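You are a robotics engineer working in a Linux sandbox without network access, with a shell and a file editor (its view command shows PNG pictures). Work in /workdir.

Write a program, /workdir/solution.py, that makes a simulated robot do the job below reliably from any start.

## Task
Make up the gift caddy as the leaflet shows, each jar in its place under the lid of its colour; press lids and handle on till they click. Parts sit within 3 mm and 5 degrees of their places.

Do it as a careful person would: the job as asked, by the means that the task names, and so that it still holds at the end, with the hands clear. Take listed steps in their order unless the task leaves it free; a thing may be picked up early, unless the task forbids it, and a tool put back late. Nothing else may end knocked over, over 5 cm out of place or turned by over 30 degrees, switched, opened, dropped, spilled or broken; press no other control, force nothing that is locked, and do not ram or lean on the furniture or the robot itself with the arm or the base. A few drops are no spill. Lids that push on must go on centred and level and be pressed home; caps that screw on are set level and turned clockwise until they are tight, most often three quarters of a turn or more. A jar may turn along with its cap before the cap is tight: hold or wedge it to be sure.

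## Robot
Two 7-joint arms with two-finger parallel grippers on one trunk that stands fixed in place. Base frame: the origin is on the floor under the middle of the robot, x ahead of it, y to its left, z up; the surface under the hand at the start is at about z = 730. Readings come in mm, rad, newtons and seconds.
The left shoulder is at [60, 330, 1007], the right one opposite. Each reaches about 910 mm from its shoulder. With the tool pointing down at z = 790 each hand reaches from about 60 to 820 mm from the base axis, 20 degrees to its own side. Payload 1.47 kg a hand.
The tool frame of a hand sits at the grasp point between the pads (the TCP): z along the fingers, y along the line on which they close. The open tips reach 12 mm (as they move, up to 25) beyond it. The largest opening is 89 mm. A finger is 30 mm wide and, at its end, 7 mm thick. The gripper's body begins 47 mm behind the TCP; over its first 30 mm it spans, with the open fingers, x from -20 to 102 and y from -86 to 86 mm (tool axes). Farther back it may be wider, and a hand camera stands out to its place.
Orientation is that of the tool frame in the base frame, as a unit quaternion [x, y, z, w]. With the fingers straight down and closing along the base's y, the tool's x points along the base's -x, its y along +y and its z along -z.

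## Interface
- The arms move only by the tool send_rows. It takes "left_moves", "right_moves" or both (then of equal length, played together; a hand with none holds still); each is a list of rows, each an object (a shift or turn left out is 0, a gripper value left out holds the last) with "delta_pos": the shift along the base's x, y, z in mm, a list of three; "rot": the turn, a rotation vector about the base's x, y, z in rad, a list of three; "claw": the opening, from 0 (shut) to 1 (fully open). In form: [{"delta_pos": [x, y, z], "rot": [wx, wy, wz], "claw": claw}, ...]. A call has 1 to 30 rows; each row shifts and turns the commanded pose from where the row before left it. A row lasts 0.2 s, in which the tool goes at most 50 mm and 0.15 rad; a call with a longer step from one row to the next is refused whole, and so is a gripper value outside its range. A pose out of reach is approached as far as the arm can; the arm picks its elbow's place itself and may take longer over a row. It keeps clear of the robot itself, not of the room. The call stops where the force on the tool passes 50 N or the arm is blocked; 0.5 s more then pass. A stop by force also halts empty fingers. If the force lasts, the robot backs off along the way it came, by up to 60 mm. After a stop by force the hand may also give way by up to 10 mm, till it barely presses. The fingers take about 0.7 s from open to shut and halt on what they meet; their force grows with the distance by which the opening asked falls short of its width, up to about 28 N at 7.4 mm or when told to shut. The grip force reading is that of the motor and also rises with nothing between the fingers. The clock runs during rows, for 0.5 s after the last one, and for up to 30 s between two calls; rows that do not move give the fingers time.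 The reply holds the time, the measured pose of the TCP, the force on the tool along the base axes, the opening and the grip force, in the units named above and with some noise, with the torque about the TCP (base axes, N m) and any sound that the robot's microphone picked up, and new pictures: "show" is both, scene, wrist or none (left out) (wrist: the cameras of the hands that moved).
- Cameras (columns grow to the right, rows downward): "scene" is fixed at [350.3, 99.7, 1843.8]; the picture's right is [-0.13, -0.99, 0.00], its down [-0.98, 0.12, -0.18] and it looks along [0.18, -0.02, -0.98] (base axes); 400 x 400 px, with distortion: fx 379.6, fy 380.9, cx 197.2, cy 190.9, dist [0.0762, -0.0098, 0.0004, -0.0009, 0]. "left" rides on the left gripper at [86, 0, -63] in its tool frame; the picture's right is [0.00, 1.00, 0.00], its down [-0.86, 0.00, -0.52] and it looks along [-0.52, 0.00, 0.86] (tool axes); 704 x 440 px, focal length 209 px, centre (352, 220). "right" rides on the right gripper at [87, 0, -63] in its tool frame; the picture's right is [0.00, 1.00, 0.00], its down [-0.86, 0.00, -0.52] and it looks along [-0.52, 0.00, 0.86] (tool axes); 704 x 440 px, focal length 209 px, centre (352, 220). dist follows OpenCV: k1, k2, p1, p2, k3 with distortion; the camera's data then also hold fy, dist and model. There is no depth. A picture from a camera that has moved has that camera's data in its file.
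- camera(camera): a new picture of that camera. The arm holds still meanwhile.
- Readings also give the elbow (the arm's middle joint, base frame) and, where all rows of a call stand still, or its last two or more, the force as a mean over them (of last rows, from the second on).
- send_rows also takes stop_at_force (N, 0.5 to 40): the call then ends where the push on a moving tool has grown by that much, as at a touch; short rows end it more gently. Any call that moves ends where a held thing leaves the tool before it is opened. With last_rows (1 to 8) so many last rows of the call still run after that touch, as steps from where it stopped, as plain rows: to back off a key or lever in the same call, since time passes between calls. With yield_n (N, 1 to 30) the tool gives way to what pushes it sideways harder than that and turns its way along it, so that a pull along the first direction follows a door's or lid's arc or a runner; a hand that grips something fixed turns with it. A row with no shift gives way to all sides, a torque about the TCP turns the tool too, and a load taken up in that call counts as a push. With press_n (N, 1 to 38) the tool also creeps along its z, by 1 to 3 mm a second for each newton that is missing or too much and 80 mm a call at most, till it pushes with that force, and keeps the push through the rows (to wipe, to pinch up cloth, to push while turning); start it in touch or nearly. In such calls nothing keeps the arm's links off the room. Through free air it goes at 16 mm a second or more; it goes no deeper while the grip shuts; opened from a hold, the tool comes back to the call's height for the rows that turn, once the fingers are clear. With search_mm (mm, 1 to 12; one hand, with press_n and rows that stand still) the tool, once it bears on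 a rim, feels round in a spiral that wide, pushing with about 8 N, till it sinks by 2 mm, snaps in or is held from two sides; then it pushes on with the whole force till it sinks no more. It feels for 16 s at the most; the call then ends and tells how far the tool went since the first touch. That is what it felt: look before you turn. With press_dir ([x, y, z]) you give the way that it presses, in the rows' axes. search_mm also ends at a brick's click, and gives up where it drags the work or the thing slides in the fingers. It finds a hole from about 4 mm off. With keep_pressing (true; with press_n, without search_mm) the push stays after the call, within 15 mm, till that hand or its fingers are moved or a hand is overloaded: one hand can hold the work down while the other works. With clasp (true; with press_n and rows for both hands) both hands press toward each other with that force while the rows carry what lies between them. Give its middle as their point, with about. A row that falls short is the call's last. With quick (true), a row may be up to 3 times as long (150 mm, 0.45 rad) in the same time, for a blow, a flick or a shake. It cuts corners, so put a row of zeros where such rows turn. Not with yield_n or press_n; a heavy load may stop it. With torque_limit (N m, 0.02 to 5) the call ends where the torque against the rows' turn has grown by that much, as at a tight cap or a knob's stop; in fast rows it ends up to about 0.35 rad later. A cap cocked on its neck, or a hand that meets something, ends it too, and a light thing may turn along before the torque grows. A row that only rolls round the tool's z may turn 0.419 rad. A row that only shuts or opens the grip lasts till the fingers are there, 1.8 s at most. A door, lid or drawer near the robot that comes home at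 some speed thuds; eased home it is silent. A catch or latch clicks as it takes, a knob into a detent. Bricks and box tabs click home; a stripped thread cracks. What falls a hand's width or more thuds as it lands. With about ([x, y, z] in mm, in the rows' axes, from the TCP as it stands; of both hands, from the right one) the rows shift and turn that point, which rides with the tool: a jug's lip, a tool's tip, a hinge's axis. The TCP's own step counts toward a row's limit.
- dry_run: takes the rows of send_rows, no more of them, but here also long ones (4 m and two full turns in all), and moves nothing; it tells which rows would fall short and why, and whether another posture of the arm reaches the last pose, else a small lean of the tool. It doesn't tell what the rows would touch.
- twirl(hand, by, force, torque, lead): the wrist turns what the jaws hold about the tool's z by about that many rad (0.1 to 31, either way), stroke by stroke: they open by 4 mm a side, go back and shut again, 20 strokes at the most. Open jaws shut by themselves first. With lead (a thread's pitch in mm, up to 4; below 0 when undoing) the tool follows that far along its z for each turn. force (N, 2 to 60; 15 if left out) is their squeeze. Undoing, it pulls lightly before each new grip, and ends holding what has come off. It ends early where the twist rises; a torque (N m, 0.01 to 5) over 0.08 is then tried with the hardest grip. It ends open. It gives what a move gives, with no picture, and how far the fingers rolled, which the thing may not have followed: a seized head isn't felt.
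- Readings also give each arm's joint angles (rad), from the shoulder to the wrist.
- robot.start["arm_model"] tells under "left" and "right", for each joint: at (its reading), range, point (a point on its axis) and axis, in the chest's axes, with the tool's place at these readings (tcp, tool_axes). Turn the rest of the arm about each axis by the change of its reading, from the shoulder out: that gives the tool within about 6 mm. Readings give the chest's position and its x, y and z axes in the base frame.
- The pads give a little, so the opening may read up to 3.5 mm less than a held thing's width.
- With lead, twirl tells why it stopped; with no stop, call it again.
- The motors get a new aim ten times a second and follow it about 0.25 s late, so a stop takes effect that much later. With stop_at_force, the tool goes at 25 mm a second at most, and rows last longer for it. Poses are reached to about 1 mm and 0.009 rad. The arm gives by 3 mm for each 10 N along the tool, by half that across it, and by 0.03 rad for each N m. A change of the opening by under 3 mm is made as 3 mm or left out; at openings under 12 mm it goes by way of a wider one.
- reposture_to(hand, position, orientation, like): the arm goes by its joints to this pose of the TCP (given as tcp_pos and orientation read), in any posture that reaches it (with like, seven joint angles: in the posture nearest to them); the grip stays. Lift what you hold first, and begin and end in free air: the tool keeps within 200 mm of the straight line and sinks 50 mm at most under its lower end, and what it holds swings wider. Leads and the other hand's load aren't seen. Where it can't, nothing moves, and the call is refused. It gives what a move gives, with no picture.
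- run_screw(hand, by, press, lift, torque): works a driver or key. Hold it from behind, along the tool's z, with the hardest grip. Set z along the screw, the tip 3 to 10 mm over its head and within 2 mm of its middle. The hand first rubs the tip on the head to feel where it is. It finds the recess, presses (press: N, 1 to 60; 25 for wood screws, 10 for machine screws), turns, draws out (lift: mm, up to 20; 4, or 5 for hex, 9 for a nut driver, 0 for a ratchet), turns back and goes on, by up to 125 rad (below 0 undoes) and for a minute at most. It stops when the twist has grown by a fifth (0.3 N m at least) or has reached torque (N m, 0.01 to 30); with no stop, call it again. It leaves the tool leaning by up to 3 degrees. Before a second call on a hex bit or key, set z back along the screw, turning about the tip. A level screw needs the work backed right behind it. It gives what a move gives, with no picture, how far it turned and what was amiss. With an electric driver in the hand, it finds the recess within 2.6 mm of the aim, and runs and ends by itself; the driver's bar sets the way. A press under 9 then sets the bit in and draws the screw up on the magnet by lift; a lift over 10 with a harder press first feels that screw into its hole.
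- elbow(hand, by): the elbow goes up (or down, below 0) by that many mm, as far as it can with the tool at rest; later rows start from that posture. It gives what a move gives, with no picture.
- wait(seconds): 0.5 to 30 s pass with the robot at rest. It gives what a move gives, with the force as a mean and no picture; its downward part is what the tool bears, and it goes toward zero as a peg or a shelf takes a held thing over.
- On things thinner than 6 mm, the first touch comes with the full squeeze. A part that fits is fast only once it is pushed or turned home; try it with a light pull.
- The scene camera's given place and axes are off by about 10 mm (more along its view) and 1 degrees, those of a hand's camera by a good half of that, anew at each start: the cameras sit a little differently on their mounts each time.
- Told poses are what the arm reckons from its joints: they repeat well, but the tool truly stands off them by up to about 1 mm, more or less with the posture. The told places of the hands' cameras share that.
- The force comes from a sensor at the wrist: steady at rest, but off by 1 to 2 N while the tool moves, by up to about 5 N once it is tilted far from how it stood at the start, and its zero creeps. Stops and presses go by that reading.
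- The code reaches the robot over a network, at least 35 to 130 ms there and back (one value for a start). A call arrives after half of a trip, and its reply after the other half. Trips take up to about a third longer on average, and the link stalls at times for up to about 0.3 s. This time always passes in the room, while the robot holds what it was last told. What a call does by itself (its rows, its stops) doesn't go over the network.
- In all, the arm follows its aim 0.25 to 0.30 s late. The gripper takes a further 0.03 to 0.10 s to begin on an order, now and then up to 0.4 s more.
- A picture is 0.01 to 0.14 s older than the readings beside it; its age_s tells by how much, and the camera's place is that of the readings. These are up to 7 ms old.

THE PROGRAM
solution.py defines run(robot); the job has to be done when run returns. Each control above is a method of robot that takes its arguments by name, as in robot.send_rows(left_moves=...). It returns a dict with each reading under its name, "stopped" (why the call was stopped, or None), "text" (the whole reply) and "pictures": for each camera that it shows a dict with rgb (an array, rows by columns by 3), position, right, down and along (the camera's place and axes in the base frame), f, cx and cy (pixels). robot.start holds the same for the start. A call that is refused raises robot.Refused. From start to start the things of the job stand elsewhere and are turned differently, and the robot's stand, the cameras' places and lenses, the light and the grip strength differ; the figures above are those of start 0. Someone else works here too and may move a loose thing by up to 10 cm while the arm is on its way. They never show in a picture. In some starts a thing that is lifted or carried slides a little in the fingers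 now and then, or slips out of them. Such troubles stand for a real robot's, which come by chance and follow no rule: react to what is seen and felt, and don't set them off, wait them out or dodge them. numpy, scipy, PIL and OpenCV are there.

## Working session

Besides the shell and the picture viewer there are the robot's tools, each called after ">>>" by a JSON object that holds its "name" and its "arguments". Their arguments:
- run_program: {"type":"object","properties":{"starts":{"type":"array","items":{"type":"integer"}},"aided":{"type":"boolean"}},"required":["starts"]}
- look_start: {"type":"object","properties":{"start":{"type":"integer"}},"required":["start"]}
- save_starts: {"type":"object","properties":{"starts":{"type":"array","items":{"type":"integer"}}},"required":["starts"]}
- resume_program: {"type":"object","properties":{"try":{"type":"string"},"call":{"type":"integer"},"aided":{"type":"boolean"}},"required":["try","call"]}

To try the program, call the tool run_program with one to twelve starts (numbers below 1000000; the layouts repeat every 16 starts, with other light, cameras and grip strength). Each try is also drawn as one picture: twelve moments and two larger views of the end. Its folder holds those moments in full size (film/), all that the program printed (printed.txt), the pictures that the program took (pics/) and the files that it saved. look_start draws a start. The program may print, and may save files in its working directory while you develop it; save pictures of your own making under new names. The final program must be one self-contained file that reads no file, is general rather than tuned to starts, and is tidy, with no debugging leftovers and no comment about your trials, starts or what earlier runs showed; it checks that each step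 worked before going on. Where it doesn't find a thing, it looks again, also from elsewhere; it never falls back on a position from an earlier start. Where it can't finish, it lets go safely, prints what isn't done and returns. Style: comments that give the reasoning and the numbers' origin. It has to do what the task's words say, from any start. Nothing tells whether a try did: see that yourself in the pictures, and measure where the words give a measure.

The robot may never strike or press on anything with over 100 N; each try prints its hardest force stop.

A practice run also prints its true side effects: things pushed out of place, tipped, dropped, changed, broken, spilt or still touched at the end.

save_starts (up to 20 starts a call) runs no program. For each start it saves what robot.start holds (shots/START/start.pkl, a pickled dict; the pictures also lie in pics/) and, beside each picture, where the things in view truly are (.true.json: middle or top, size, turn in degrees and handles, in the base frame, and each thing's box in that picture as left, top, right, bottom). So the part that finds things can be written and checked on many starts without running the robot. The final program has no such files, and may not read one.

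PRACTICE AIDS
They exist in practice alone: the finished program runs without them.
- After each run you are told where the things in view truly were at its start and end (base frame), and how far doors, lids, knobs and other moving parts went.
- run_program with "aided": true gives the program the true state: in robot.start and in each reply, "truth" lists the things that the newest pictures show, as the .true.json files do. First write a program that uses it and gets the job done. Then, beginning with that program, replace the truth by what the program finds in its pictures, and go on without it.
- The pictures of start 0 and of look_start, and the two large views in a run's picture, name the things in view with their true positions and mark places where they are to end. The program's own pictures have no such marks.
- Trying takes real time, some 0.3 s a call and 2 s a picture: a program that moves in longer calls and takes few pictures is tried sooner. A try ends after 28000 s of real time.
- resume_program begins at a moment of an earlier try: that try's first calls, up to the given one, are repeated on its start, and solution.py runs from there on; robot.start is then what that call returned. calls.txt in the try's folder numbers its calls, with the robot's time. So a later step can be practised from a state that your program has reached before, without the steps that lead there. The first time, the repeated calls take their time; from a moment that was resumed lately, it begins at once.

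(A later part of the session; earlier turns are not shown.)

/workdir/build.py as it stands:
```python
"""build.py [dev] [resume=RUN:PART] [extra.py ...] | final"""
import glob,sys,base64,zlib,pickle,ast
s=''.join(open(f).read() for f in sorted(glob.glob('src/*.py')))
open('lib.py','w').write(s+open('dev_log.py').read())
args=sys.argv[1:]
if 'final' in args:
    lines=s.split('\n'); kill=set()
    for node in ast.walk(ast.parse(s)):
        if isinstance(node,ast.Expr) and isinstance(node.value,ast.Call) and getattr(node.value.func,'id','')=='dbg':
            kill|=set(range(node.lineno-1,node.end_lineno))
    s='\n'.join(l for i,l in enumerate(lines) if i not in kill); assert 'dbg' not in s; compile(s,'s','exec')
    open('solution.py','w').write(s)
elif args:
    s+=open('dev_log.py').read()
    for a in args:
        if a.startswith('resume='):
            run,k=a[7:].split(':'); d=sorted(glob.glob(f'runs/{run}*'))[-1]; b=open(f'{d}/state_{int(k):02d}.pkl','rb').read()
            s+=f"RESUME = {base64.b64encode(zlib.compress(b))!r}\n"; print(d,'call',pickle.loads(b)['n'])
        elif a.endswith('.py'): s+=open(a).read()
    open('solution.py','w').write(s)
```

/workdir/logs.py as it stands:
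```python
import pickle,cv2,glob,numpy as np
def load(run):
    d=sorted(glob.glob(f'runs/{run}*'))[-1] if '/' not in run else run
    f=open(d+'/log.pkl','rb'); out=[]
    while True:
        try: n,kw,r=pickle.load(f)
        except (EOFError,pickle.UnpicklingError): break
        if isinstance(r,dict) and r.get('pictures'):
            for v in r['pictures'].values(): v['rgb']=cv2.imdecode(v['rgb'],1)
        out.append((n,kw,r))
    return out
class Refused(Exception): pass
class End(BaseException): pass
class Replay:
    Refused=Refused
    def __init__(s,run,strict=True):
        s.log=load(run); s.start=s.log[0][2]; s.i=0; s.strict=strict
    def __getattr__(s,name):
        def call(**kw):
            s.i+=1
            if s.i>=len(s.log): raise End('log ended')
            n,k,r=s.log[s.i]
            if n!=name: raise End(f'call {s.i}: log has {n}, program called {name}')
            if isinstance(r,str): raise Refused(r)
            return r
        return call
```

View /workdir/runs/054_start131/film.png

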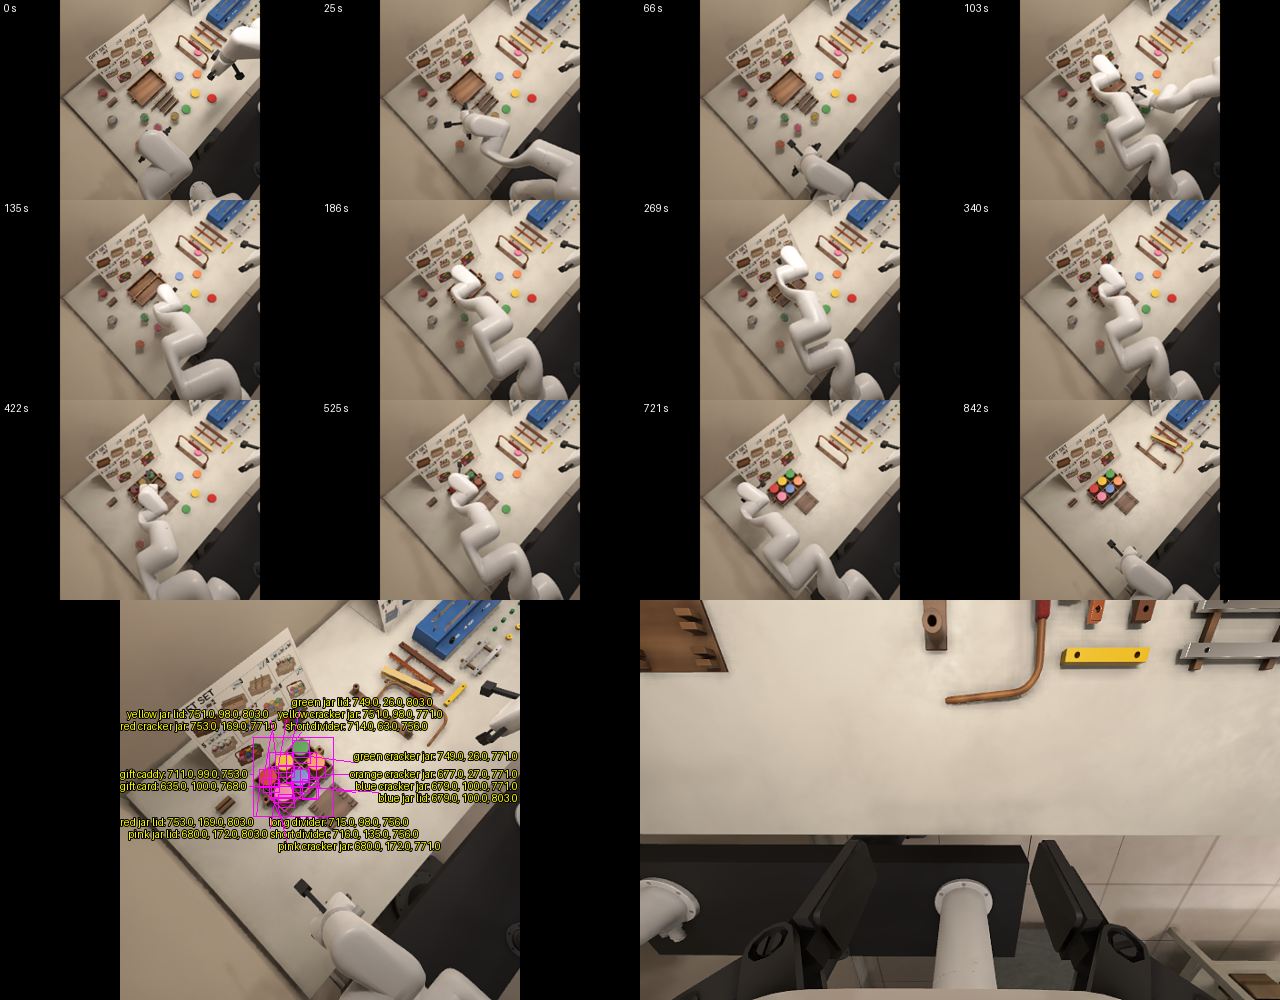

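View /workdir/runs/054_start136/film.png

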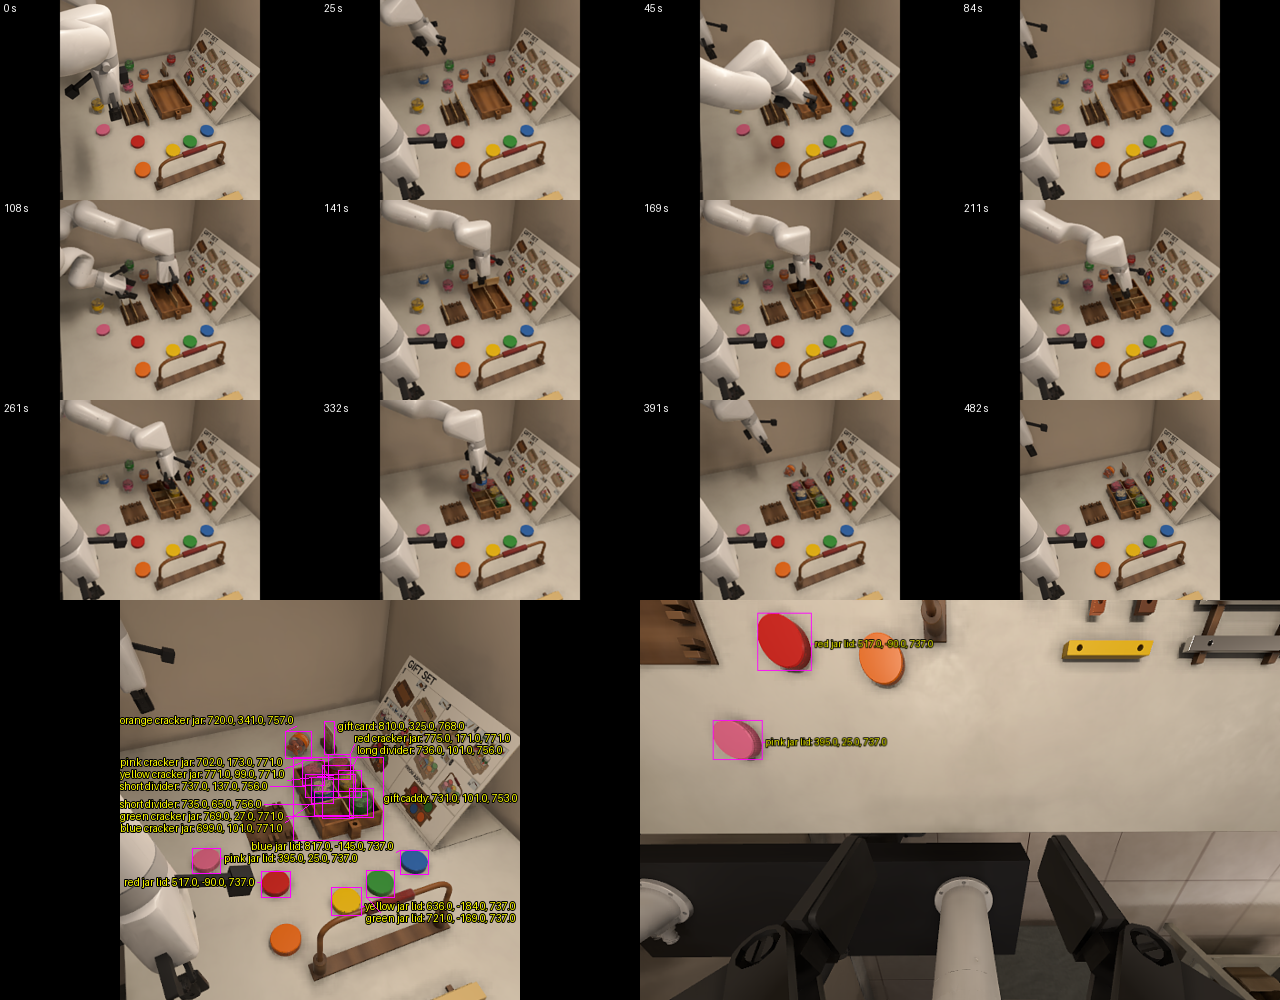

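View /workdir/runs/054_start140/film.png

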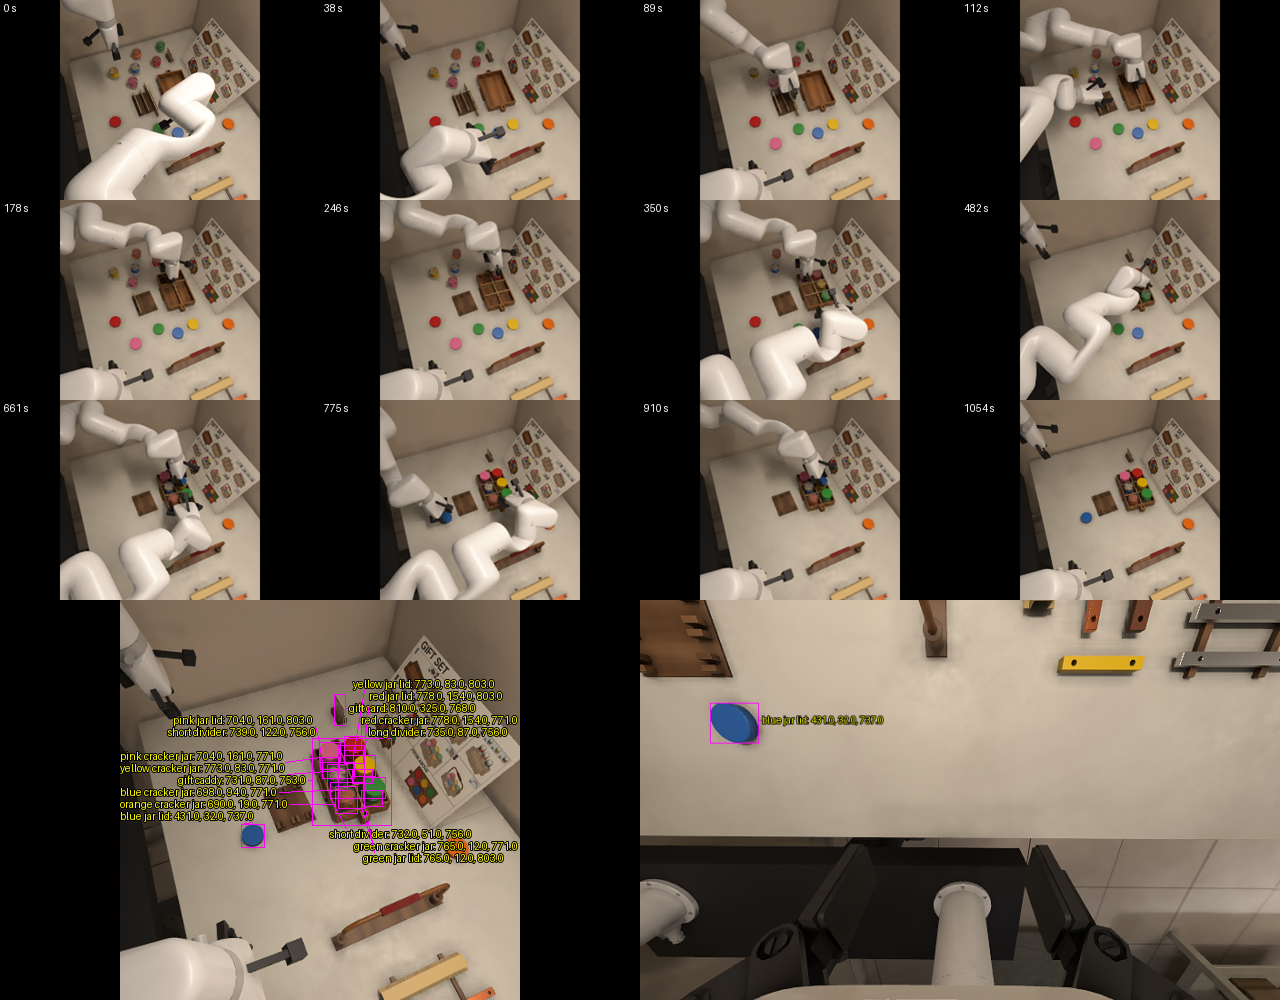

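```bash
cd /workdir; cp solution.py old/solution_054.py; cp -r src old/src_054; cat dev_log.py; cat tmp/re113.py; cat dv.py; head -c 1500 runs/054_start136/calls.txt; ls runs/054_start136/pics | tail -8
```

```text
# ---- DEV ONLY: log every call
import pickle as _pk, time as _tm
_S = dict(t=0, truth=[], n=0, f=None)
def dbg(*a, truth=None, loud=False):
    s = ' '.join(str(x) for x in a)
    if truth and _S['truth']:
        thing, T = truth; key = thing.name.split()[-1].replace('jar', 'cracker')
        c = [t for t in _S['truth'] if key in t['name'] and (thing.colour in (None, 'pale') or key == 'handle' or thing.colour in t['name'])]
        h = dict(caddy=23, divider=20, cracker=35, lid=7, card=34, handle=72)[key]
        mid = carry(T, (-4 * (key == 'caddy'), 0, h))
        if c:
            t = min(c, key=lambda t: np.linalg.norm(mid - t['centre'])); s += f"  ERR {mid - t['centre']}"
    if _S['f'] is None: _S['f'] = open('dbg.txt', 'w')
    print(f"{_S['n']:3d} {_S['t']:5.0f} {s}", file=_S['f'], flush=True)
    if s.startswith('cpu'): print(f"{_S['n']} t{_S['t']:.0f} {s[:150]}")
class _Logged:
    def __init__(s, robot):
        s._r = robot; s.Refused = robot.Refused; s.start = robot.start; s._f = open('log.pkl', 'wb'); s._put('start', {}, robot.start)
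    def _put(s, name, kw, r):
        if isinstance(r, dict) and r.get('pictures'):
            r = dict(r, pictures={k: dict(v, rgb=cv2.imencode('.png', v['rgb'])[1]) for k, v in r['pictures'].items()})
        _pk.dump((name, kw, r), s._f); s._f.flush()
    def __getattr__(s, name):
        f = getattr(s._r, name)
        def call(**kw):
            _S['n'] += 1
            try: r = f(**kw)
            except s.Refused as e:
                s._put(name, kw, 'REFUSED ' + str(e)); dbg('   REFUSED', name, str(e)[:200], loud=True); raise
            s._put(name, kw, r); _S['t'] = r.get('t', _S['t'])
            if r.get('pictures') and r.get('truth'): _S['truth'] = r['truth']
            if r.get('stopped') and 'changed by' not in r['stopped']: dbg('   [stop]', r['stopped'][:150], loud=True)
            if r.get('heard'): dbg('   [heard]', r['heard'], loud=r['heard'] != 'snap')
            return r
        return call
RESUME = None; NOSAVE = False
def _state(job):
    own = {id(x): i for i, x in enumerate(job.arms + [job.caddy] + job.parts)}
    return dict(n=_S['n'], mounts=[a.mount for a in job.arms], idle=[a.idle_force for a in job.arms], white=[a.white for a in job.arms],
                things=[(own.get(id(t.parent)), t.local) for t in [job.caddy] + job.parts],
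                fixtures=[(s.T, s.half, s.is_round) for s in job.fixtures + job.ground[1:]], room=(job.ground[0].corner, job.ground[0].room.clip(0, 60).round().astype(np.uint8)),
                start={k: v for k, v in job.arms[0].robot.start.items() if k in ('arm_model', 'chest position', 'chest axes')})
def _restore(job, st):
    own = job.arms + [job.caddy] + job.parts
    for a, m, f in zip(job.arms, st['mounts'], st['idle']): a.mount, a.idle_force = m, f
    for a, w in zip(job.arms, st.get('white', ())): a.white = w
    for t, (p, l) in zip(own[2:], st['things']): t.parent, t.local = None if p is None else own[p], l
    S = [Solid(*x) for x in st['fixtures']]; c = Clutter.__new__(Clutter); c.corner, c.room = st['room'][0], np.where(st['room'][1] == 60, 80, st['room'][1]).astype(np.float32)
    job.fixtures, job.ground = S[:-2], [c, S[-1]]; job.add_wall(S[-2]); job.rack = S[:3]; job.leaflet = S[-3].T @ inverse(LEAFLET.solids[0].T)
_look = Table.look
def _tagged(job, arm):
    v = _look(job, arm); v.n, v.side = _S['n'], arm.side; return v
Table.look = _tagged
def _record(job, thing, views, spans, frame, T):
    plain = lambda S: [(s.T, s.half, s.is_round) for s in S]
    with open(_S.get('fits', 'fits.pkl'), 'ab') as f:
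        _pk.dump(dict(name=thing.name, T=T, frame=frame, spans=spans, held=thing.parent in job.arms, placed=thing.parent is job.caddy, others=plain(job.solids(thing)),
                      views=[(v.n, v.side, v.camera, plain(v.blind)) for v in views if hasattr(v, 'n')], truth=_S['truth']), f)
_fitted = Table.fitted
def _recorded(job, thing, views, spans, frame=None, guess=None, kind=None):
    if guess is None: _record(job, thing, views, spans, frame, thing.pose)
    return _fitted(job, thing, views, spans, frame, guess, kind)
Table.fitted = _recorded
_persist = Job.persist
def _saving(job, step, *how):
    if step == job.install:
        part = how[0]
        if RESUME and part.parent is job.caddy: return
        if 'fits' not in _S and not NOSAVE: _pk.dump(_state(job), open(f'state_{job.parts.index(part):02d}.pkl', 'wb'))
    return _persist(job, step, *how)
Job.persist = _saving
_run = run
def run(robot):
    np.set_printoptions(precision=1, suppress=True, linewidth=170, sign=' ')
    t = _tm.process_time()
    robot = _Logged(robot)
    if RESUME:
        import base64, zlib
        st = _pk.loads(zlib.decompress(base64.b64decode(RESUME))); _S['n'] = st['n']
        robot.start = dict(robot.start, **st['start'])
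        robot.start['pictures'] = {h: dict(position=[0, 0, 0], right=X, down=Y, along=UP) for h in ('left', 'right')}
        Job.survey = lambda job: _restore(job, st)
    job = Job(robot); job.run()
    if _S['truth']:
        r = robot.camera(camera='scene'); _pk.dump(r.get('truth'), open('end_truth.pkl', 'wb'))
    dbg('cpu', round(_tm.process_time() - t), loud=True)
import sys,glob,json,pickle,os,numpy as np,cv2
sys.path.insert(0,'.')
import lib
from lib import *
np.set_printoptions(precision=2,suppress=True,linewidth=200)
D='runs/047_start113/pics/'
class R: start=pickle.load(open('shots/113/start.pkl','rb'))
job=Job(R); told={a.side:a.mount for a in job.arms}
def pic(name):
    p=json.load(open(D+name+'.json')); p['rgb']=cv2.imread(D+name+'.png')[...,::-1].copy(); side=name.split('_')[1]
    cam=pose(p['position'],Rotation.from_matrix(np.c_[p['right'],p['down'],p['along']]).as_matrix())
    return p,cam@inverse(told[side])
names=[os.path.basename(p)[:-4] for p in sorted(glob.glob(D+'*.png'))]
if os.path.exists('tmp/re113.pkl'): lib._restore(job,pickle.load(open('tmp/re113.pkl','rb')))
else:
    views,points=[],[]
    for rnd in (names[3:17],names[17:31]):
      for arm in job.arms:
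        P,T=zip(*[pic(n) for n in rnd if arm.side in n])
        arm.mount,seen=calibrate(P,T,arm.mount); arm.white=white_of(map(arm.view,P,T)); points.append(seen); views+=map(arm.view,P,T)
    plan=Plan(views,*TOP); print(job.identify(plan,FAINT+0.03))
    job.fixtures+=LEAFLET.at(find_leaflet(np.vstack(points),views,job.caddy.pose[:3,3])); job.add_wall(find_wall(plan))
    job.ground=[Clutter(plan,job.solids()),box((200,1200),(-1500,1500),(TABLE-40,TABLE))]
    pickle.dump(lib._state(job),open('tmp/re113.pkl','wb'))
job.caddy.put(standing(728,98.4,TABLE,-9))
for p in job.dividers+job.jars+job.lids: p.local,p.parent,p.done=p.seat,job.caddy,True
L,Rr=job.arms
lib.dbg=lambda *a,**k: print(*a)
def V(n,m,ol,orr):
    (p,A),(q,B)=pic(n),pic(m); L.pose,Rr.pose,L.opening,Rr.opening=A,B,ol,orr
    return [L.view(p,A,Rr.hand()),Rr.view(q,B,L.hand())]
card=job.card
if __name__=='__main__':
    for n in ('441_left','446_left','458_left'): T=pic(n)[1]; print(n,T[:3,3],T[:3,2],yaw_of(T))
    print('card',card.pose[:3,3])
    vs=V('446_left','449_right',3,88)
    g=[g for g in CARDS.grasps]
    for gr in g:
        T=L.pose@inverse(gr); print(gr[:3,3],T[:3,3],yaw_of(T))
    gr=min(g,key=lambda gr:np.linalg.norm((L.pose@inverse(gr))[:2,3]-(652,111))+abs(wrapped(yaw_of(L.pose@inverse(gr))+99)))
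    card.parent,card.local,L.load=L,inverse(gr),card
    T,s=job.in_hand(L,vs); print((T-card.pose)[:3,3],s,np.degrees(turn_between(card.pose,T)))
    vs=V('458_left','459_right',13,88); L.load=None
    print('release',inverse(job.caddy.pose@card.seat)@backed(L.pose,-RISE)@inverse(gr))
    card.local,card.parent=card.seat,job.caddy
    print(job.refit(job.caddy,vs,dict(x=5,y=5,yaw=2)))
    for h in (0,4,8,12,16,20):
        T,s=job.fitted(card,vs,dict(x=3,y=1,z=6,roll=3,pitch=3),guess=raised(card.pose,h)); print(h,s,(inverse(card.pose)@T)[:3,3],np.degrees(turn_between(card.pose,T)))
import logs,pickle,glob,numpy as np,lib
from sv import *
np.set_printoptions(precision=1,suppress=True,linewidth=190)
lib.dbg=lambda *a,**k: print('   dbg',*a)
class R:
    Refused=Exception
def job_at(run,part,call=None):
    d=sorted(glob.glob(f'runs/{run}*'))[-1]; L=logs.load(d); st=pickle.load(open(f'{d}/state_{part:02d}.pkl','rb'))
    r=R(); r.start=dict(L[0][2],**st['start']); off=0
    if L[0][2]['t']>1:
        r.start['pictures']={h: dict(position=[0,0,0],right=X,down=Y,along=UP) for h in('left','right')}
        off=min(pickle.load(open(f,'rb'))['n'] for f in glob.glob(d+'/state_*'))
    J=Job(r); lib._restore(J,st); L=[None]*off+L
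    for a in J.arms:
        if a.white is None and not off: a.white=white_of([view_at(J,L,i) for i in [i for i in range(1,45) if isinstance(L[i][2],dict) and list(L[i][2].get('pictures') or ())==[a.side]][:7]])
    for a in J.arms: a.read(L[call or st['n']][2])
    return J,L
def view_at(J,L,i):
    r=L[i][2]
    for a in J.arms: a.read(r)
    a=[a for a in J.arms if a.side in r['pictures']][0]
    return a.view(r['pictures'][a.side],a.pose,a.partner.hand())
def rows(L,i,side='left'):
    p=np.array(L[i-1][2][side+'_tcp_pos']); print('from',p)
    for row in L[i][1][side+'_moves']:
        p=p+row.get('delta_pos',0); print(p,np.degrees(row.get('rot',0)))
    r=L[i][2]; print('->',r[side+'_tcp_pos'],r[side+'_force'],r[side+'_joint angles'],r[side+'_elbow'],r['stopped'])
KINDS=dict(jar=JARS,lid=LIDS,card=CARDS,handle=HANDLES,caddy=CADDIES)
def fits(run,key):
    d=sorted(glob.glob(f'runs/{run}*'))[-1]; L=logs.load(d); f=open(d+'/fits.pkl','rb'); out=[]
    off=0 if L[0][2]['t']<1 else min(pickle.load(open(g,'rb'))['n'] for g in glob.glob(d+'/state_*'))
    while True:
        try: r=pickle.load(f)
        except EOFError: break
        if not r['name'].endswith(key): continue
        r['views']=[View(L[n-off][2]['pictures'][side],cam,[Solid(*b) for b in blind]) for n,side,cam,blind in r['views'] if not r.update(n=n)]
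        r['others']=[Solid(*b) for b in r['others']]; r['run']=run
        k=key.replace('jar','cracker'); h=dict(caddy=23,divider=20,cracker=35,lid=7,card=34,handle=72)[k]; r['mid']=np.array([-4*(k=='caddy'),0,h])
        c=[t for t in r['truth'] if k in t['name'] and (key not in('jar','lid') or r['name'].split()[0] in t['name'])]
        r['true']=min(c,key=lambda t:np.linalg.norm(carry(r['T'],r['mid'])-t['centre'])) if c else None
        out.append(r)
    return out
def redo(r,shape,spans=None):
    frame=r['T'] if r['frame'] is None else r['frame']; local=inverse(frame)@r['T']
    T,s=fit(shape.moved(local),frame,r['views'],spans or r['spans'],r['others']); T=T@local
    return T,s,(carry(T,r['mid'])-r['true']['centre'] if r['true'] else np.full(3,np.nan))
def world(s):
    st=pickle.load(open(f'tmp/world{s}.pkl','rb')); r=R(); r.start=dict(st['first'],pictures={h: dict(position=[0,0,0],right=X,down=Y,along=UP) for h in('left','right')})
    J=Job(r); lib._restore(J,st)
    for a in J.arms: a.pose,a.joints,a.opening=a.rest,a.rest_joints,88.8
    return J
1 2.4 s reposture_to
2 6.0 s reposture_to
3 8.3 s reposture_to
4 10.2 s reposture_to
5 11.3 s send_rows
6 14.4 s reposture_to
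7 15.4 s send_rows
8 18.0 s reposture_to
9 19.1 s send_rows
10 21.2 s reposture_to
11 22.3 s send_rows
12 25.4 s reposture_to
13 26.5 s send_rows
14 29.2 s reposture_to
15 30.2 s send_rows
16 32.7 s reposture_to
17 33.7 s send_rows
18 35.8 s reposture_to
19 38.8 s reposture_to
20 39.9 s send_rows
21 41.7 s reposture_to
22 42.8 s send_rows
23 45.3 s reposture_to
24 46.3 s send_rows
25 48.5 s reposture_to
26 49.5 s send_rows
27 53.3 s reposture_to
28 54.4 s send_rows
29 57.7 s reposture_to
30 58.7 s send_rows
31 61.1 s reposture_to
32 62.1 s send_rows
33 64.2 s reposture_to
34 83.5 s send_rows
35 86.7 s reposture_to
36 88.5 s send_rows
37 89.6 s send_rows
38 92.3 s send_rows
39 93.7 s send_rows
40 95.0 s send_rows
41 97.9 s send_rows
42 98.9 s send_rows
43 102.6 s reposture_to
44 103.6 s send_rows
45 106.2 s send_rows
46 108.5 s send_rows
47 109.8 s send_rows
48 112.4 s send_rows
49 115.4 s send_rows
50 116.5 s send_rows
51 117.8 s send_rows
52 118.8 s send_rows
53 119.9 s send_rows
54 124.2 s reposture_to
55 125.3 s send_rows
56 126.4 s send_rows
57 128.4 s reposture_to
58 129.5 s send_rows
59 130.6 s send_rows
60 133.1 s send_rows
61 134.3 s send_rows
62 135.6 s send_rows
63 140.5 s send_rows
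64 141.6 s send_rows
65 145.1 s reposture_to
66 146.1 s send_rows
67 149.1 s send_rows
68 151.4 s send_rows
69 152.6 s send_rows
70 156.3 s send_rows
71 159.3 s s215_left.json
215_left.png
217_left.json
217_left.png
219_left.json
219_left.png
223_left.json
223_left.png
```

```bash
cd /workdir && python build.py dev && grep -n "dbg(" src/*.py | cut -c1-200
```

```text
src/70_arm.py:102:            dbg("   press", self.force - self.idle_force, (self.pose - anchor)[:3, 3], self.clicked)
src/75_table.py:111:            dbg(name, T[:3, 3], round(yaw_of(T), 1), round(support, 2))
src/75_table.py:145:            dbg([(thing.colour, *thing.pose[:2, 3].round().astype(int).tolist()) for thing in things if thing.local is not None])
src/75_table.py:162:        dbg(f"  fit {thing.name}: {support:.2f}", (T - thing.pose)[:3, 3], np.degrees(turn_between(thing.pose, T)), truth=(thing, T))
src/75_table.py:204:                dbg("  candidate", thing.name, T[:3, 3], T[:3, 2], round(support, 2), truth=(thing, T))
src/75_table.py:225:                    dbg("  in cell", T[:3, 3], round(support, 2), truth=(jar, T))
src/75_table.py:234:        dbg("  low, high", round(low[1], 2), round(high[1], 2))
src/75_table.py:252:            dbg("  scores", best[:3, 3], np.round([100 * outline.score(T) / most for T in guesses]))
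src/75_table.py:291:        dbg("  merits", thing.name, [round(float(merit), 2) for merit, _ in found[-5:]], truth=(thing, found[-1][1]) if found else None)
src/90_job.py:111:        dbg("find again", thing.name)
src/90_job.py:123:        dbg("found", thing.name, round(tilt_of(thing.pose)), thing.pose[:3, 3].round(), truth=(thing, thing.pose))
src/90_job.py:168:                    dbg(f"{thing.name}: {arm.side} cost {cost:.1f} tilt {180 - tilt_of(A @ grasp):.0f} x {grasp[0, 3]:.0f}",
src/90_job.py:193:                dbg("aside", thing.name)
src/90_job.py:230:                    dbg("  drag", arm.side, T[:3, 3], shift, lean, round(yaw_of(T)))
src/90_job.py:236:                        dbg("   touch", (arm.pose - T)[:3, 3], arm.force - arm.idle_force)
src/90_job.py:238:                        dbg("   wiped", (arm.pose - T)[:3, 3], arm.force - arm.idle_force)
src/90_job.py:356:            dbg("  no grip", arm.opening, arm.stopped, (T - arm.pose)[:3, 3])
src/90_job.py:367:        dbg("  gripped", arm.opening, slip, arm.force - arm.idle_force)
src/90_job.py:375:            dbg("  stuck", arm.force - arm.idle_force)
src/90_job.py:430:        dbg("  in hand", len(views), round(kept[1], 2), round(slid[1], 2), "SLID" * has_slid, (slid[0] - thing.pose)[:3, 3], truth=(thing, thing.pose))
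src/90_job.py:444:            dbg("  held", truth=(thing, thing.pose))
src/90_job.py:478:        dbg("  lowered", (thing.pose - goal)[:3, 3], arm.force - arm.idle_force, bool(arm.stopped))
src/90_job.py:524:                dbg("caddy goal", shift, yaw)
src/90_job.py:579:            dbg("  miss", miss, seen, truth=(lid, self.seat_of(lid)))
src/90_job.py:611:        dbg("  entered", entered, (inverse(seat) @ part.pose)[:3, 3], arm.force - arm.idle_force)
src/90_job.py:614:            dbg("  flush", (inverse(seat) @ part.pose)[:3, 3], arm.force - arm.idle_force, bool(arm.stopped))
src/90_job.py:617:            dbg("  level", (inverse(seat) @ part.pose)[:3, 3], arm.force - arm.idle_force, bool(arm.stopped))
src/90_job.py:639:                dbg("  nudged", (inverse(seat) @ (arm.pose - against))[:3, 3], arm.force - arm.idle_force)
src/90_job.py:669:        dbg("  tips on", (arm.pose - touch)[:3, 3], arm.force - arm.idle_force)
src/90_job.py:712:                dbg("TROUBLE", trouble)
src/90_job.py:744:            dbg("STOPPED", __import__("traceback").format_exc())
```

>>> {"name": "run_program", "arguments": {"starts": [131,136,140], "aided": true}}

```text
start 131: the program ran to its end; ended at 792 s after 380 calls; force stops 0; side effects: none; picture: runs/055_start131/film.png
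truly, at the start (base frame, mm): gift caddy middle [713.0, 96.0, 753.0], turned -91.0 degrees; long divider middle [590.0, 80.0, 754.0], turned -90.0 degrees; short divider middle [510.0, 80.0, 754.0], turned -90.0 degrees; short divider middle [550.0, 80.0, 754.0], turned -90.0 degrees; red cracker jar middle [891.0, 326.0, 765.0], turned 104.0 degrees; yellow cracker jar middle [447.0, 117.0, 765.0], turned -30.0 degrees; green cracker jar middle [578.0, 252.0, 765.0], turned -165.0 degrees; pink cracker jar middle [475.0, 241.0, 765.0], turned -175.0 degrees; blue cracker jar middle [713.0, 400.0, 765.0], turned -92.0 degrees; orange cracker jar middle [486.0, 381.0, 765.0], turned -46.0 degrees; gift card middle [810.0, 325.0, 768.0], turned -90.0 degrees; red jar lid middle [353.0, -148.0, 737.0], turned 5.0 degrees; yellow jar lid middle [455.0, -99.0, 737.0], turned -161.0 degrees; green jar lid middle [428.0, 24.0, 737.0], turned -127.0 degrees; pink jar lid middle [640.0, -353.0, 737.0], turned -21.0 degrees; blue jar lid middle [614.0, -119.0, 737.0], turned -86.0 degrees
truly, at the end (base frame, mm): gift caddy middle [710.0, 99.0, 753.0], turned -92.0 degrees; long divider middle [715.0, 99.0, 756.0], turned -92.0 degrees; short divider middle [714.0, 63.0, 756.0], turned 179.0 degrees; short divider middle [716.0, 135.0, 756.0], turned -2.0 degrees; red cracker jar middle [753.0, 170.0, 771.0], turned 118.0 degrees; yellow cracker jar middle [751.0, 97.0, 771.0], turned -46.0 degrees; green cracker jar middle [750.0, 25.0, 771.0], turned 166.0 degrees; pink cracker jar middle [681.0, 172.0, 771.0], turned -175.0 degrees; blue cracker jar middle [680.0, 100.0, 771.0], turned -138.0 degrees; orange cracker jar middle [677.0, 29.0, 771.0], turned -91.0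 degrees; gift card middle [636.0, 101.0, 768.0], turned -91.0 degrees; red jar lid middle [753.0, 170.0, 803.0], turned 20.0 degrees; yellow jar lid middle [751.0, 97.0, 803.0], turned -161.0 degrees; green jar lid middle [750.0, 25.0, 803.0], turned -124.0 degrees; pink jar lid middle [681.0, 172.0, 803.0], turned -27.0 degrees; blue jar lid middle [680.0, 100.0, 803.0], turned -86.0 degrees
Trying again: the pink lid slipped out of the fingers.
380 t792 cpu 86

start 136: the program ran to its end; ended at 880 s after 453 calls; force stops 0; side effects: none; picture: runs/055_start136/film.png
truly, at the start (base frame, mm): gift caddy middle [734.0, 100.0, 753.0], turned -92.0 degrees; long divider middle [590.0, 80.0, 754.0], turned -90.0 degrees; short divider middle [510.0, 80.0, 754.0], turned -90.0 degrees; short divider middle [550.0, 80.0, 754.0], turned -90.0 degrees; red cracker jar middle [889.0, 402.0, 765.0], turned -137.0 degrees; yellow cracker jar middle [399.0, 158.0, 765.0], turned 164.0 degrees; green cracker jar middle [631.0, 436.0, 765.0], turned -26.0 degrees; pink cracker jar middle [572.0, 254.0, 765.0], turned 169.0 degrees; blue cracker jar middle [461.0, 344.0, 765.0], turned 160.0 degrees; orange cracker jar middle [680.0, 310.0, 765.0], turned -126.0 degrees; gift card middle [810.0, 325.0, 768.0], turned -90.0 degrees; red jar lid middle [517.0, -90.0, 737.0], turned 31.0 degrees; yellow jar lid middle [636.0, -184.0, 737.0], turned -102.0 degrees; green jar lid middle [721.0, -169.0, 737.0], turned 91.0 degrees; pink jar lid middle [395.0, 27.0, 737.0], turned -55.0 degrees; blue jar lid middle [817.0, -145.0, 737.0], turned 59.0 degrees
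truly, at the end (base frame, mm): gift caddy middle [731.0, 101.0, 753.0], turned -92.0 degrees; long divider middle [735.0, 101.0, 756.0], turned -92.0 degrees; short divider middle [734.0, 66.0, 756.0], turned -2.0 degrees; short divider middle [737.0, 137.0, 756.0], turned -2.0 degrees; red cracker jar middle [775.0, 172.0, 771.0], turned -151.0 degrees; yellow cracker jar middle [771.0, 100.0, 771.0], turned 168.0 degrees; green cracker jar middle [769.0, 28.0, 771.0], turned -86.0 degrees; pink cracker jar middle [703.0, 174.0, 771.0], turned 169.0 degrees; blue cracker jar middle [700.0, 104.0, 771.0], turned 116.0 degrees; orange cracker jar middle [697.0, 30.0, 771.0], turned -171.0 degrees; gift card middle [655.0, 104.0, 768.0], turned -92.0 degrees; red jar lid middle [775.0, 172.0, 803.0], turned 31.0 degrees; yellow jar lid middle [771.0, 100.0, 803.0], turned -101.0 degrees; green jar lid middle [769.0, 28.0, 803.0], turned 107.0 degrees; pink jar lid middle [703.0, 174.0, 803.0], turned -56.0 degrees; blue jar lid middle [700.0, 104.0, 803.0], turned 74.0 degrees
Trying again: the pink lid slipped out of the fingers.
Trying again: the blue lid has been moved.
Trying again: the orange lid slipped out of the fingers.
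453 t880 cpu 78

start 140: the program ran to its end; ended at 1072 s after 607 calls; force stops 0; side effects: none; picture: runs/055_start140/film.png
truly, at the start (base frame, mm): gift caddy middle [733.0, 85.0, 753.0], turned -96.0 degrees; long divider middle [590.0, 80.0, 754.0], turned -90.0 degrees; short divider middle [510.0, 80.0, 754.0], turned -90.0 degrees; short divider middle [550.0, 80.0, 754.0], turned -90.0 degrees; red cracker jar middle [712.0, 303.0, 765.0], turned -167.0 degrees; yellow cracker jar middle [450.0, 312.0, 765.0], turned -145.0 degrees; green cracker jar middle [784.0, 411.0, 765.0], turned 126.0 degrees; pink cracker jar middle [530.0, 210.0, 765.0], turned 67.0 degrees; blue cracker jar middle [574.0, 298.0, 765.0], turned -85.0 degrees; orange cracker jar middle [621.0, 405.0, 765.0], turned -119.0 degrees; gift card middle [810.0, 325.0, 768.0], turned -90.0 degrees; red jar lid middle [372.0, 31.0, 737.0], turned 52.0 degrees; yellow jar lid middle [737.0, -133.0, 737.0], turned 112.0 degrees; green jar lid middle [563.0, -89.0, 737.0], turned -108.0 degrees; pink jar lid middle [433.0, -116.0, 737.0], turned -53.0 degrees; blue jar lid middle [645.0, -146.0, 737.0], turned -91.0 degrees
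truly, at the end (base frame, mm): gift caddy middle [731.0, 89.0, 753.0], turned -96.0 degrees; long divider middle [736.0, 89.0, 756.0], turned -96.0 degrees; short divider middle [732.0, 53.0, 756.0], turned -6.0 degrees; short divider middle [739.0, 124.0, 756.0], turned -6.0 degrees; red cracker jar middle [779.0, 156.0, 771.0], turned 179.0 degrees; yellow cracker jar middle [774.0, 84.0, 771.0], turned -174.0 degrees; green cracker jar middle [765.0, 13.0, 771.0], turned 95.0 degrees; pink cracker jar middle [705.0, 162.0, 771.0], turned 66.0 degrees; blue cracker jar middle [698.0, 95.0, 771.0], turned -130.0 degrees; orange cracker jar middle [691.0, 22.0, 771.0], turned -134.0 degrees; gift card middle [810.0, 325.0, 768.0], turned -90.0 degrees; red jar lid middle [779.0, 156.0, 803.0], turned 83.0 degrees; yellow jar lid middle [774.0, 84.0, 803.0], turned 130.0 degrees; green jar lid middle [765.0, 13.0, 803.0], turned -108.0 degrees; pink jar lid middle [705.0, 162.0, 803.0], turned -52.0 degrees; blue jar lid middle [551.0, -59.0, 737.0], turned -92.0 degrees
Trying again: the pink jar has been moved.
Trying again: the caddy has been moved.
Trying again: the blue lid caught on the jar's rim.
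Trying again: the blue lid caught on the jar's rim.
Trying again: the blue lid caught on the jar's rim.
Trying again: the blue lid caught on the jar's rim.
Trying again: the blue lid caught on the jar's rim.
Trying again: the blue lid caught on the jar's rim.
Trying again: the blue lid caught on the jar's rim.
Trying again: the blue lid caught on the jar's rim.
Stopped: the blue lid caught on the jar's rim. Not in place: blue lid, orange lid, card, handle.
607 t1072 cpu 115
```

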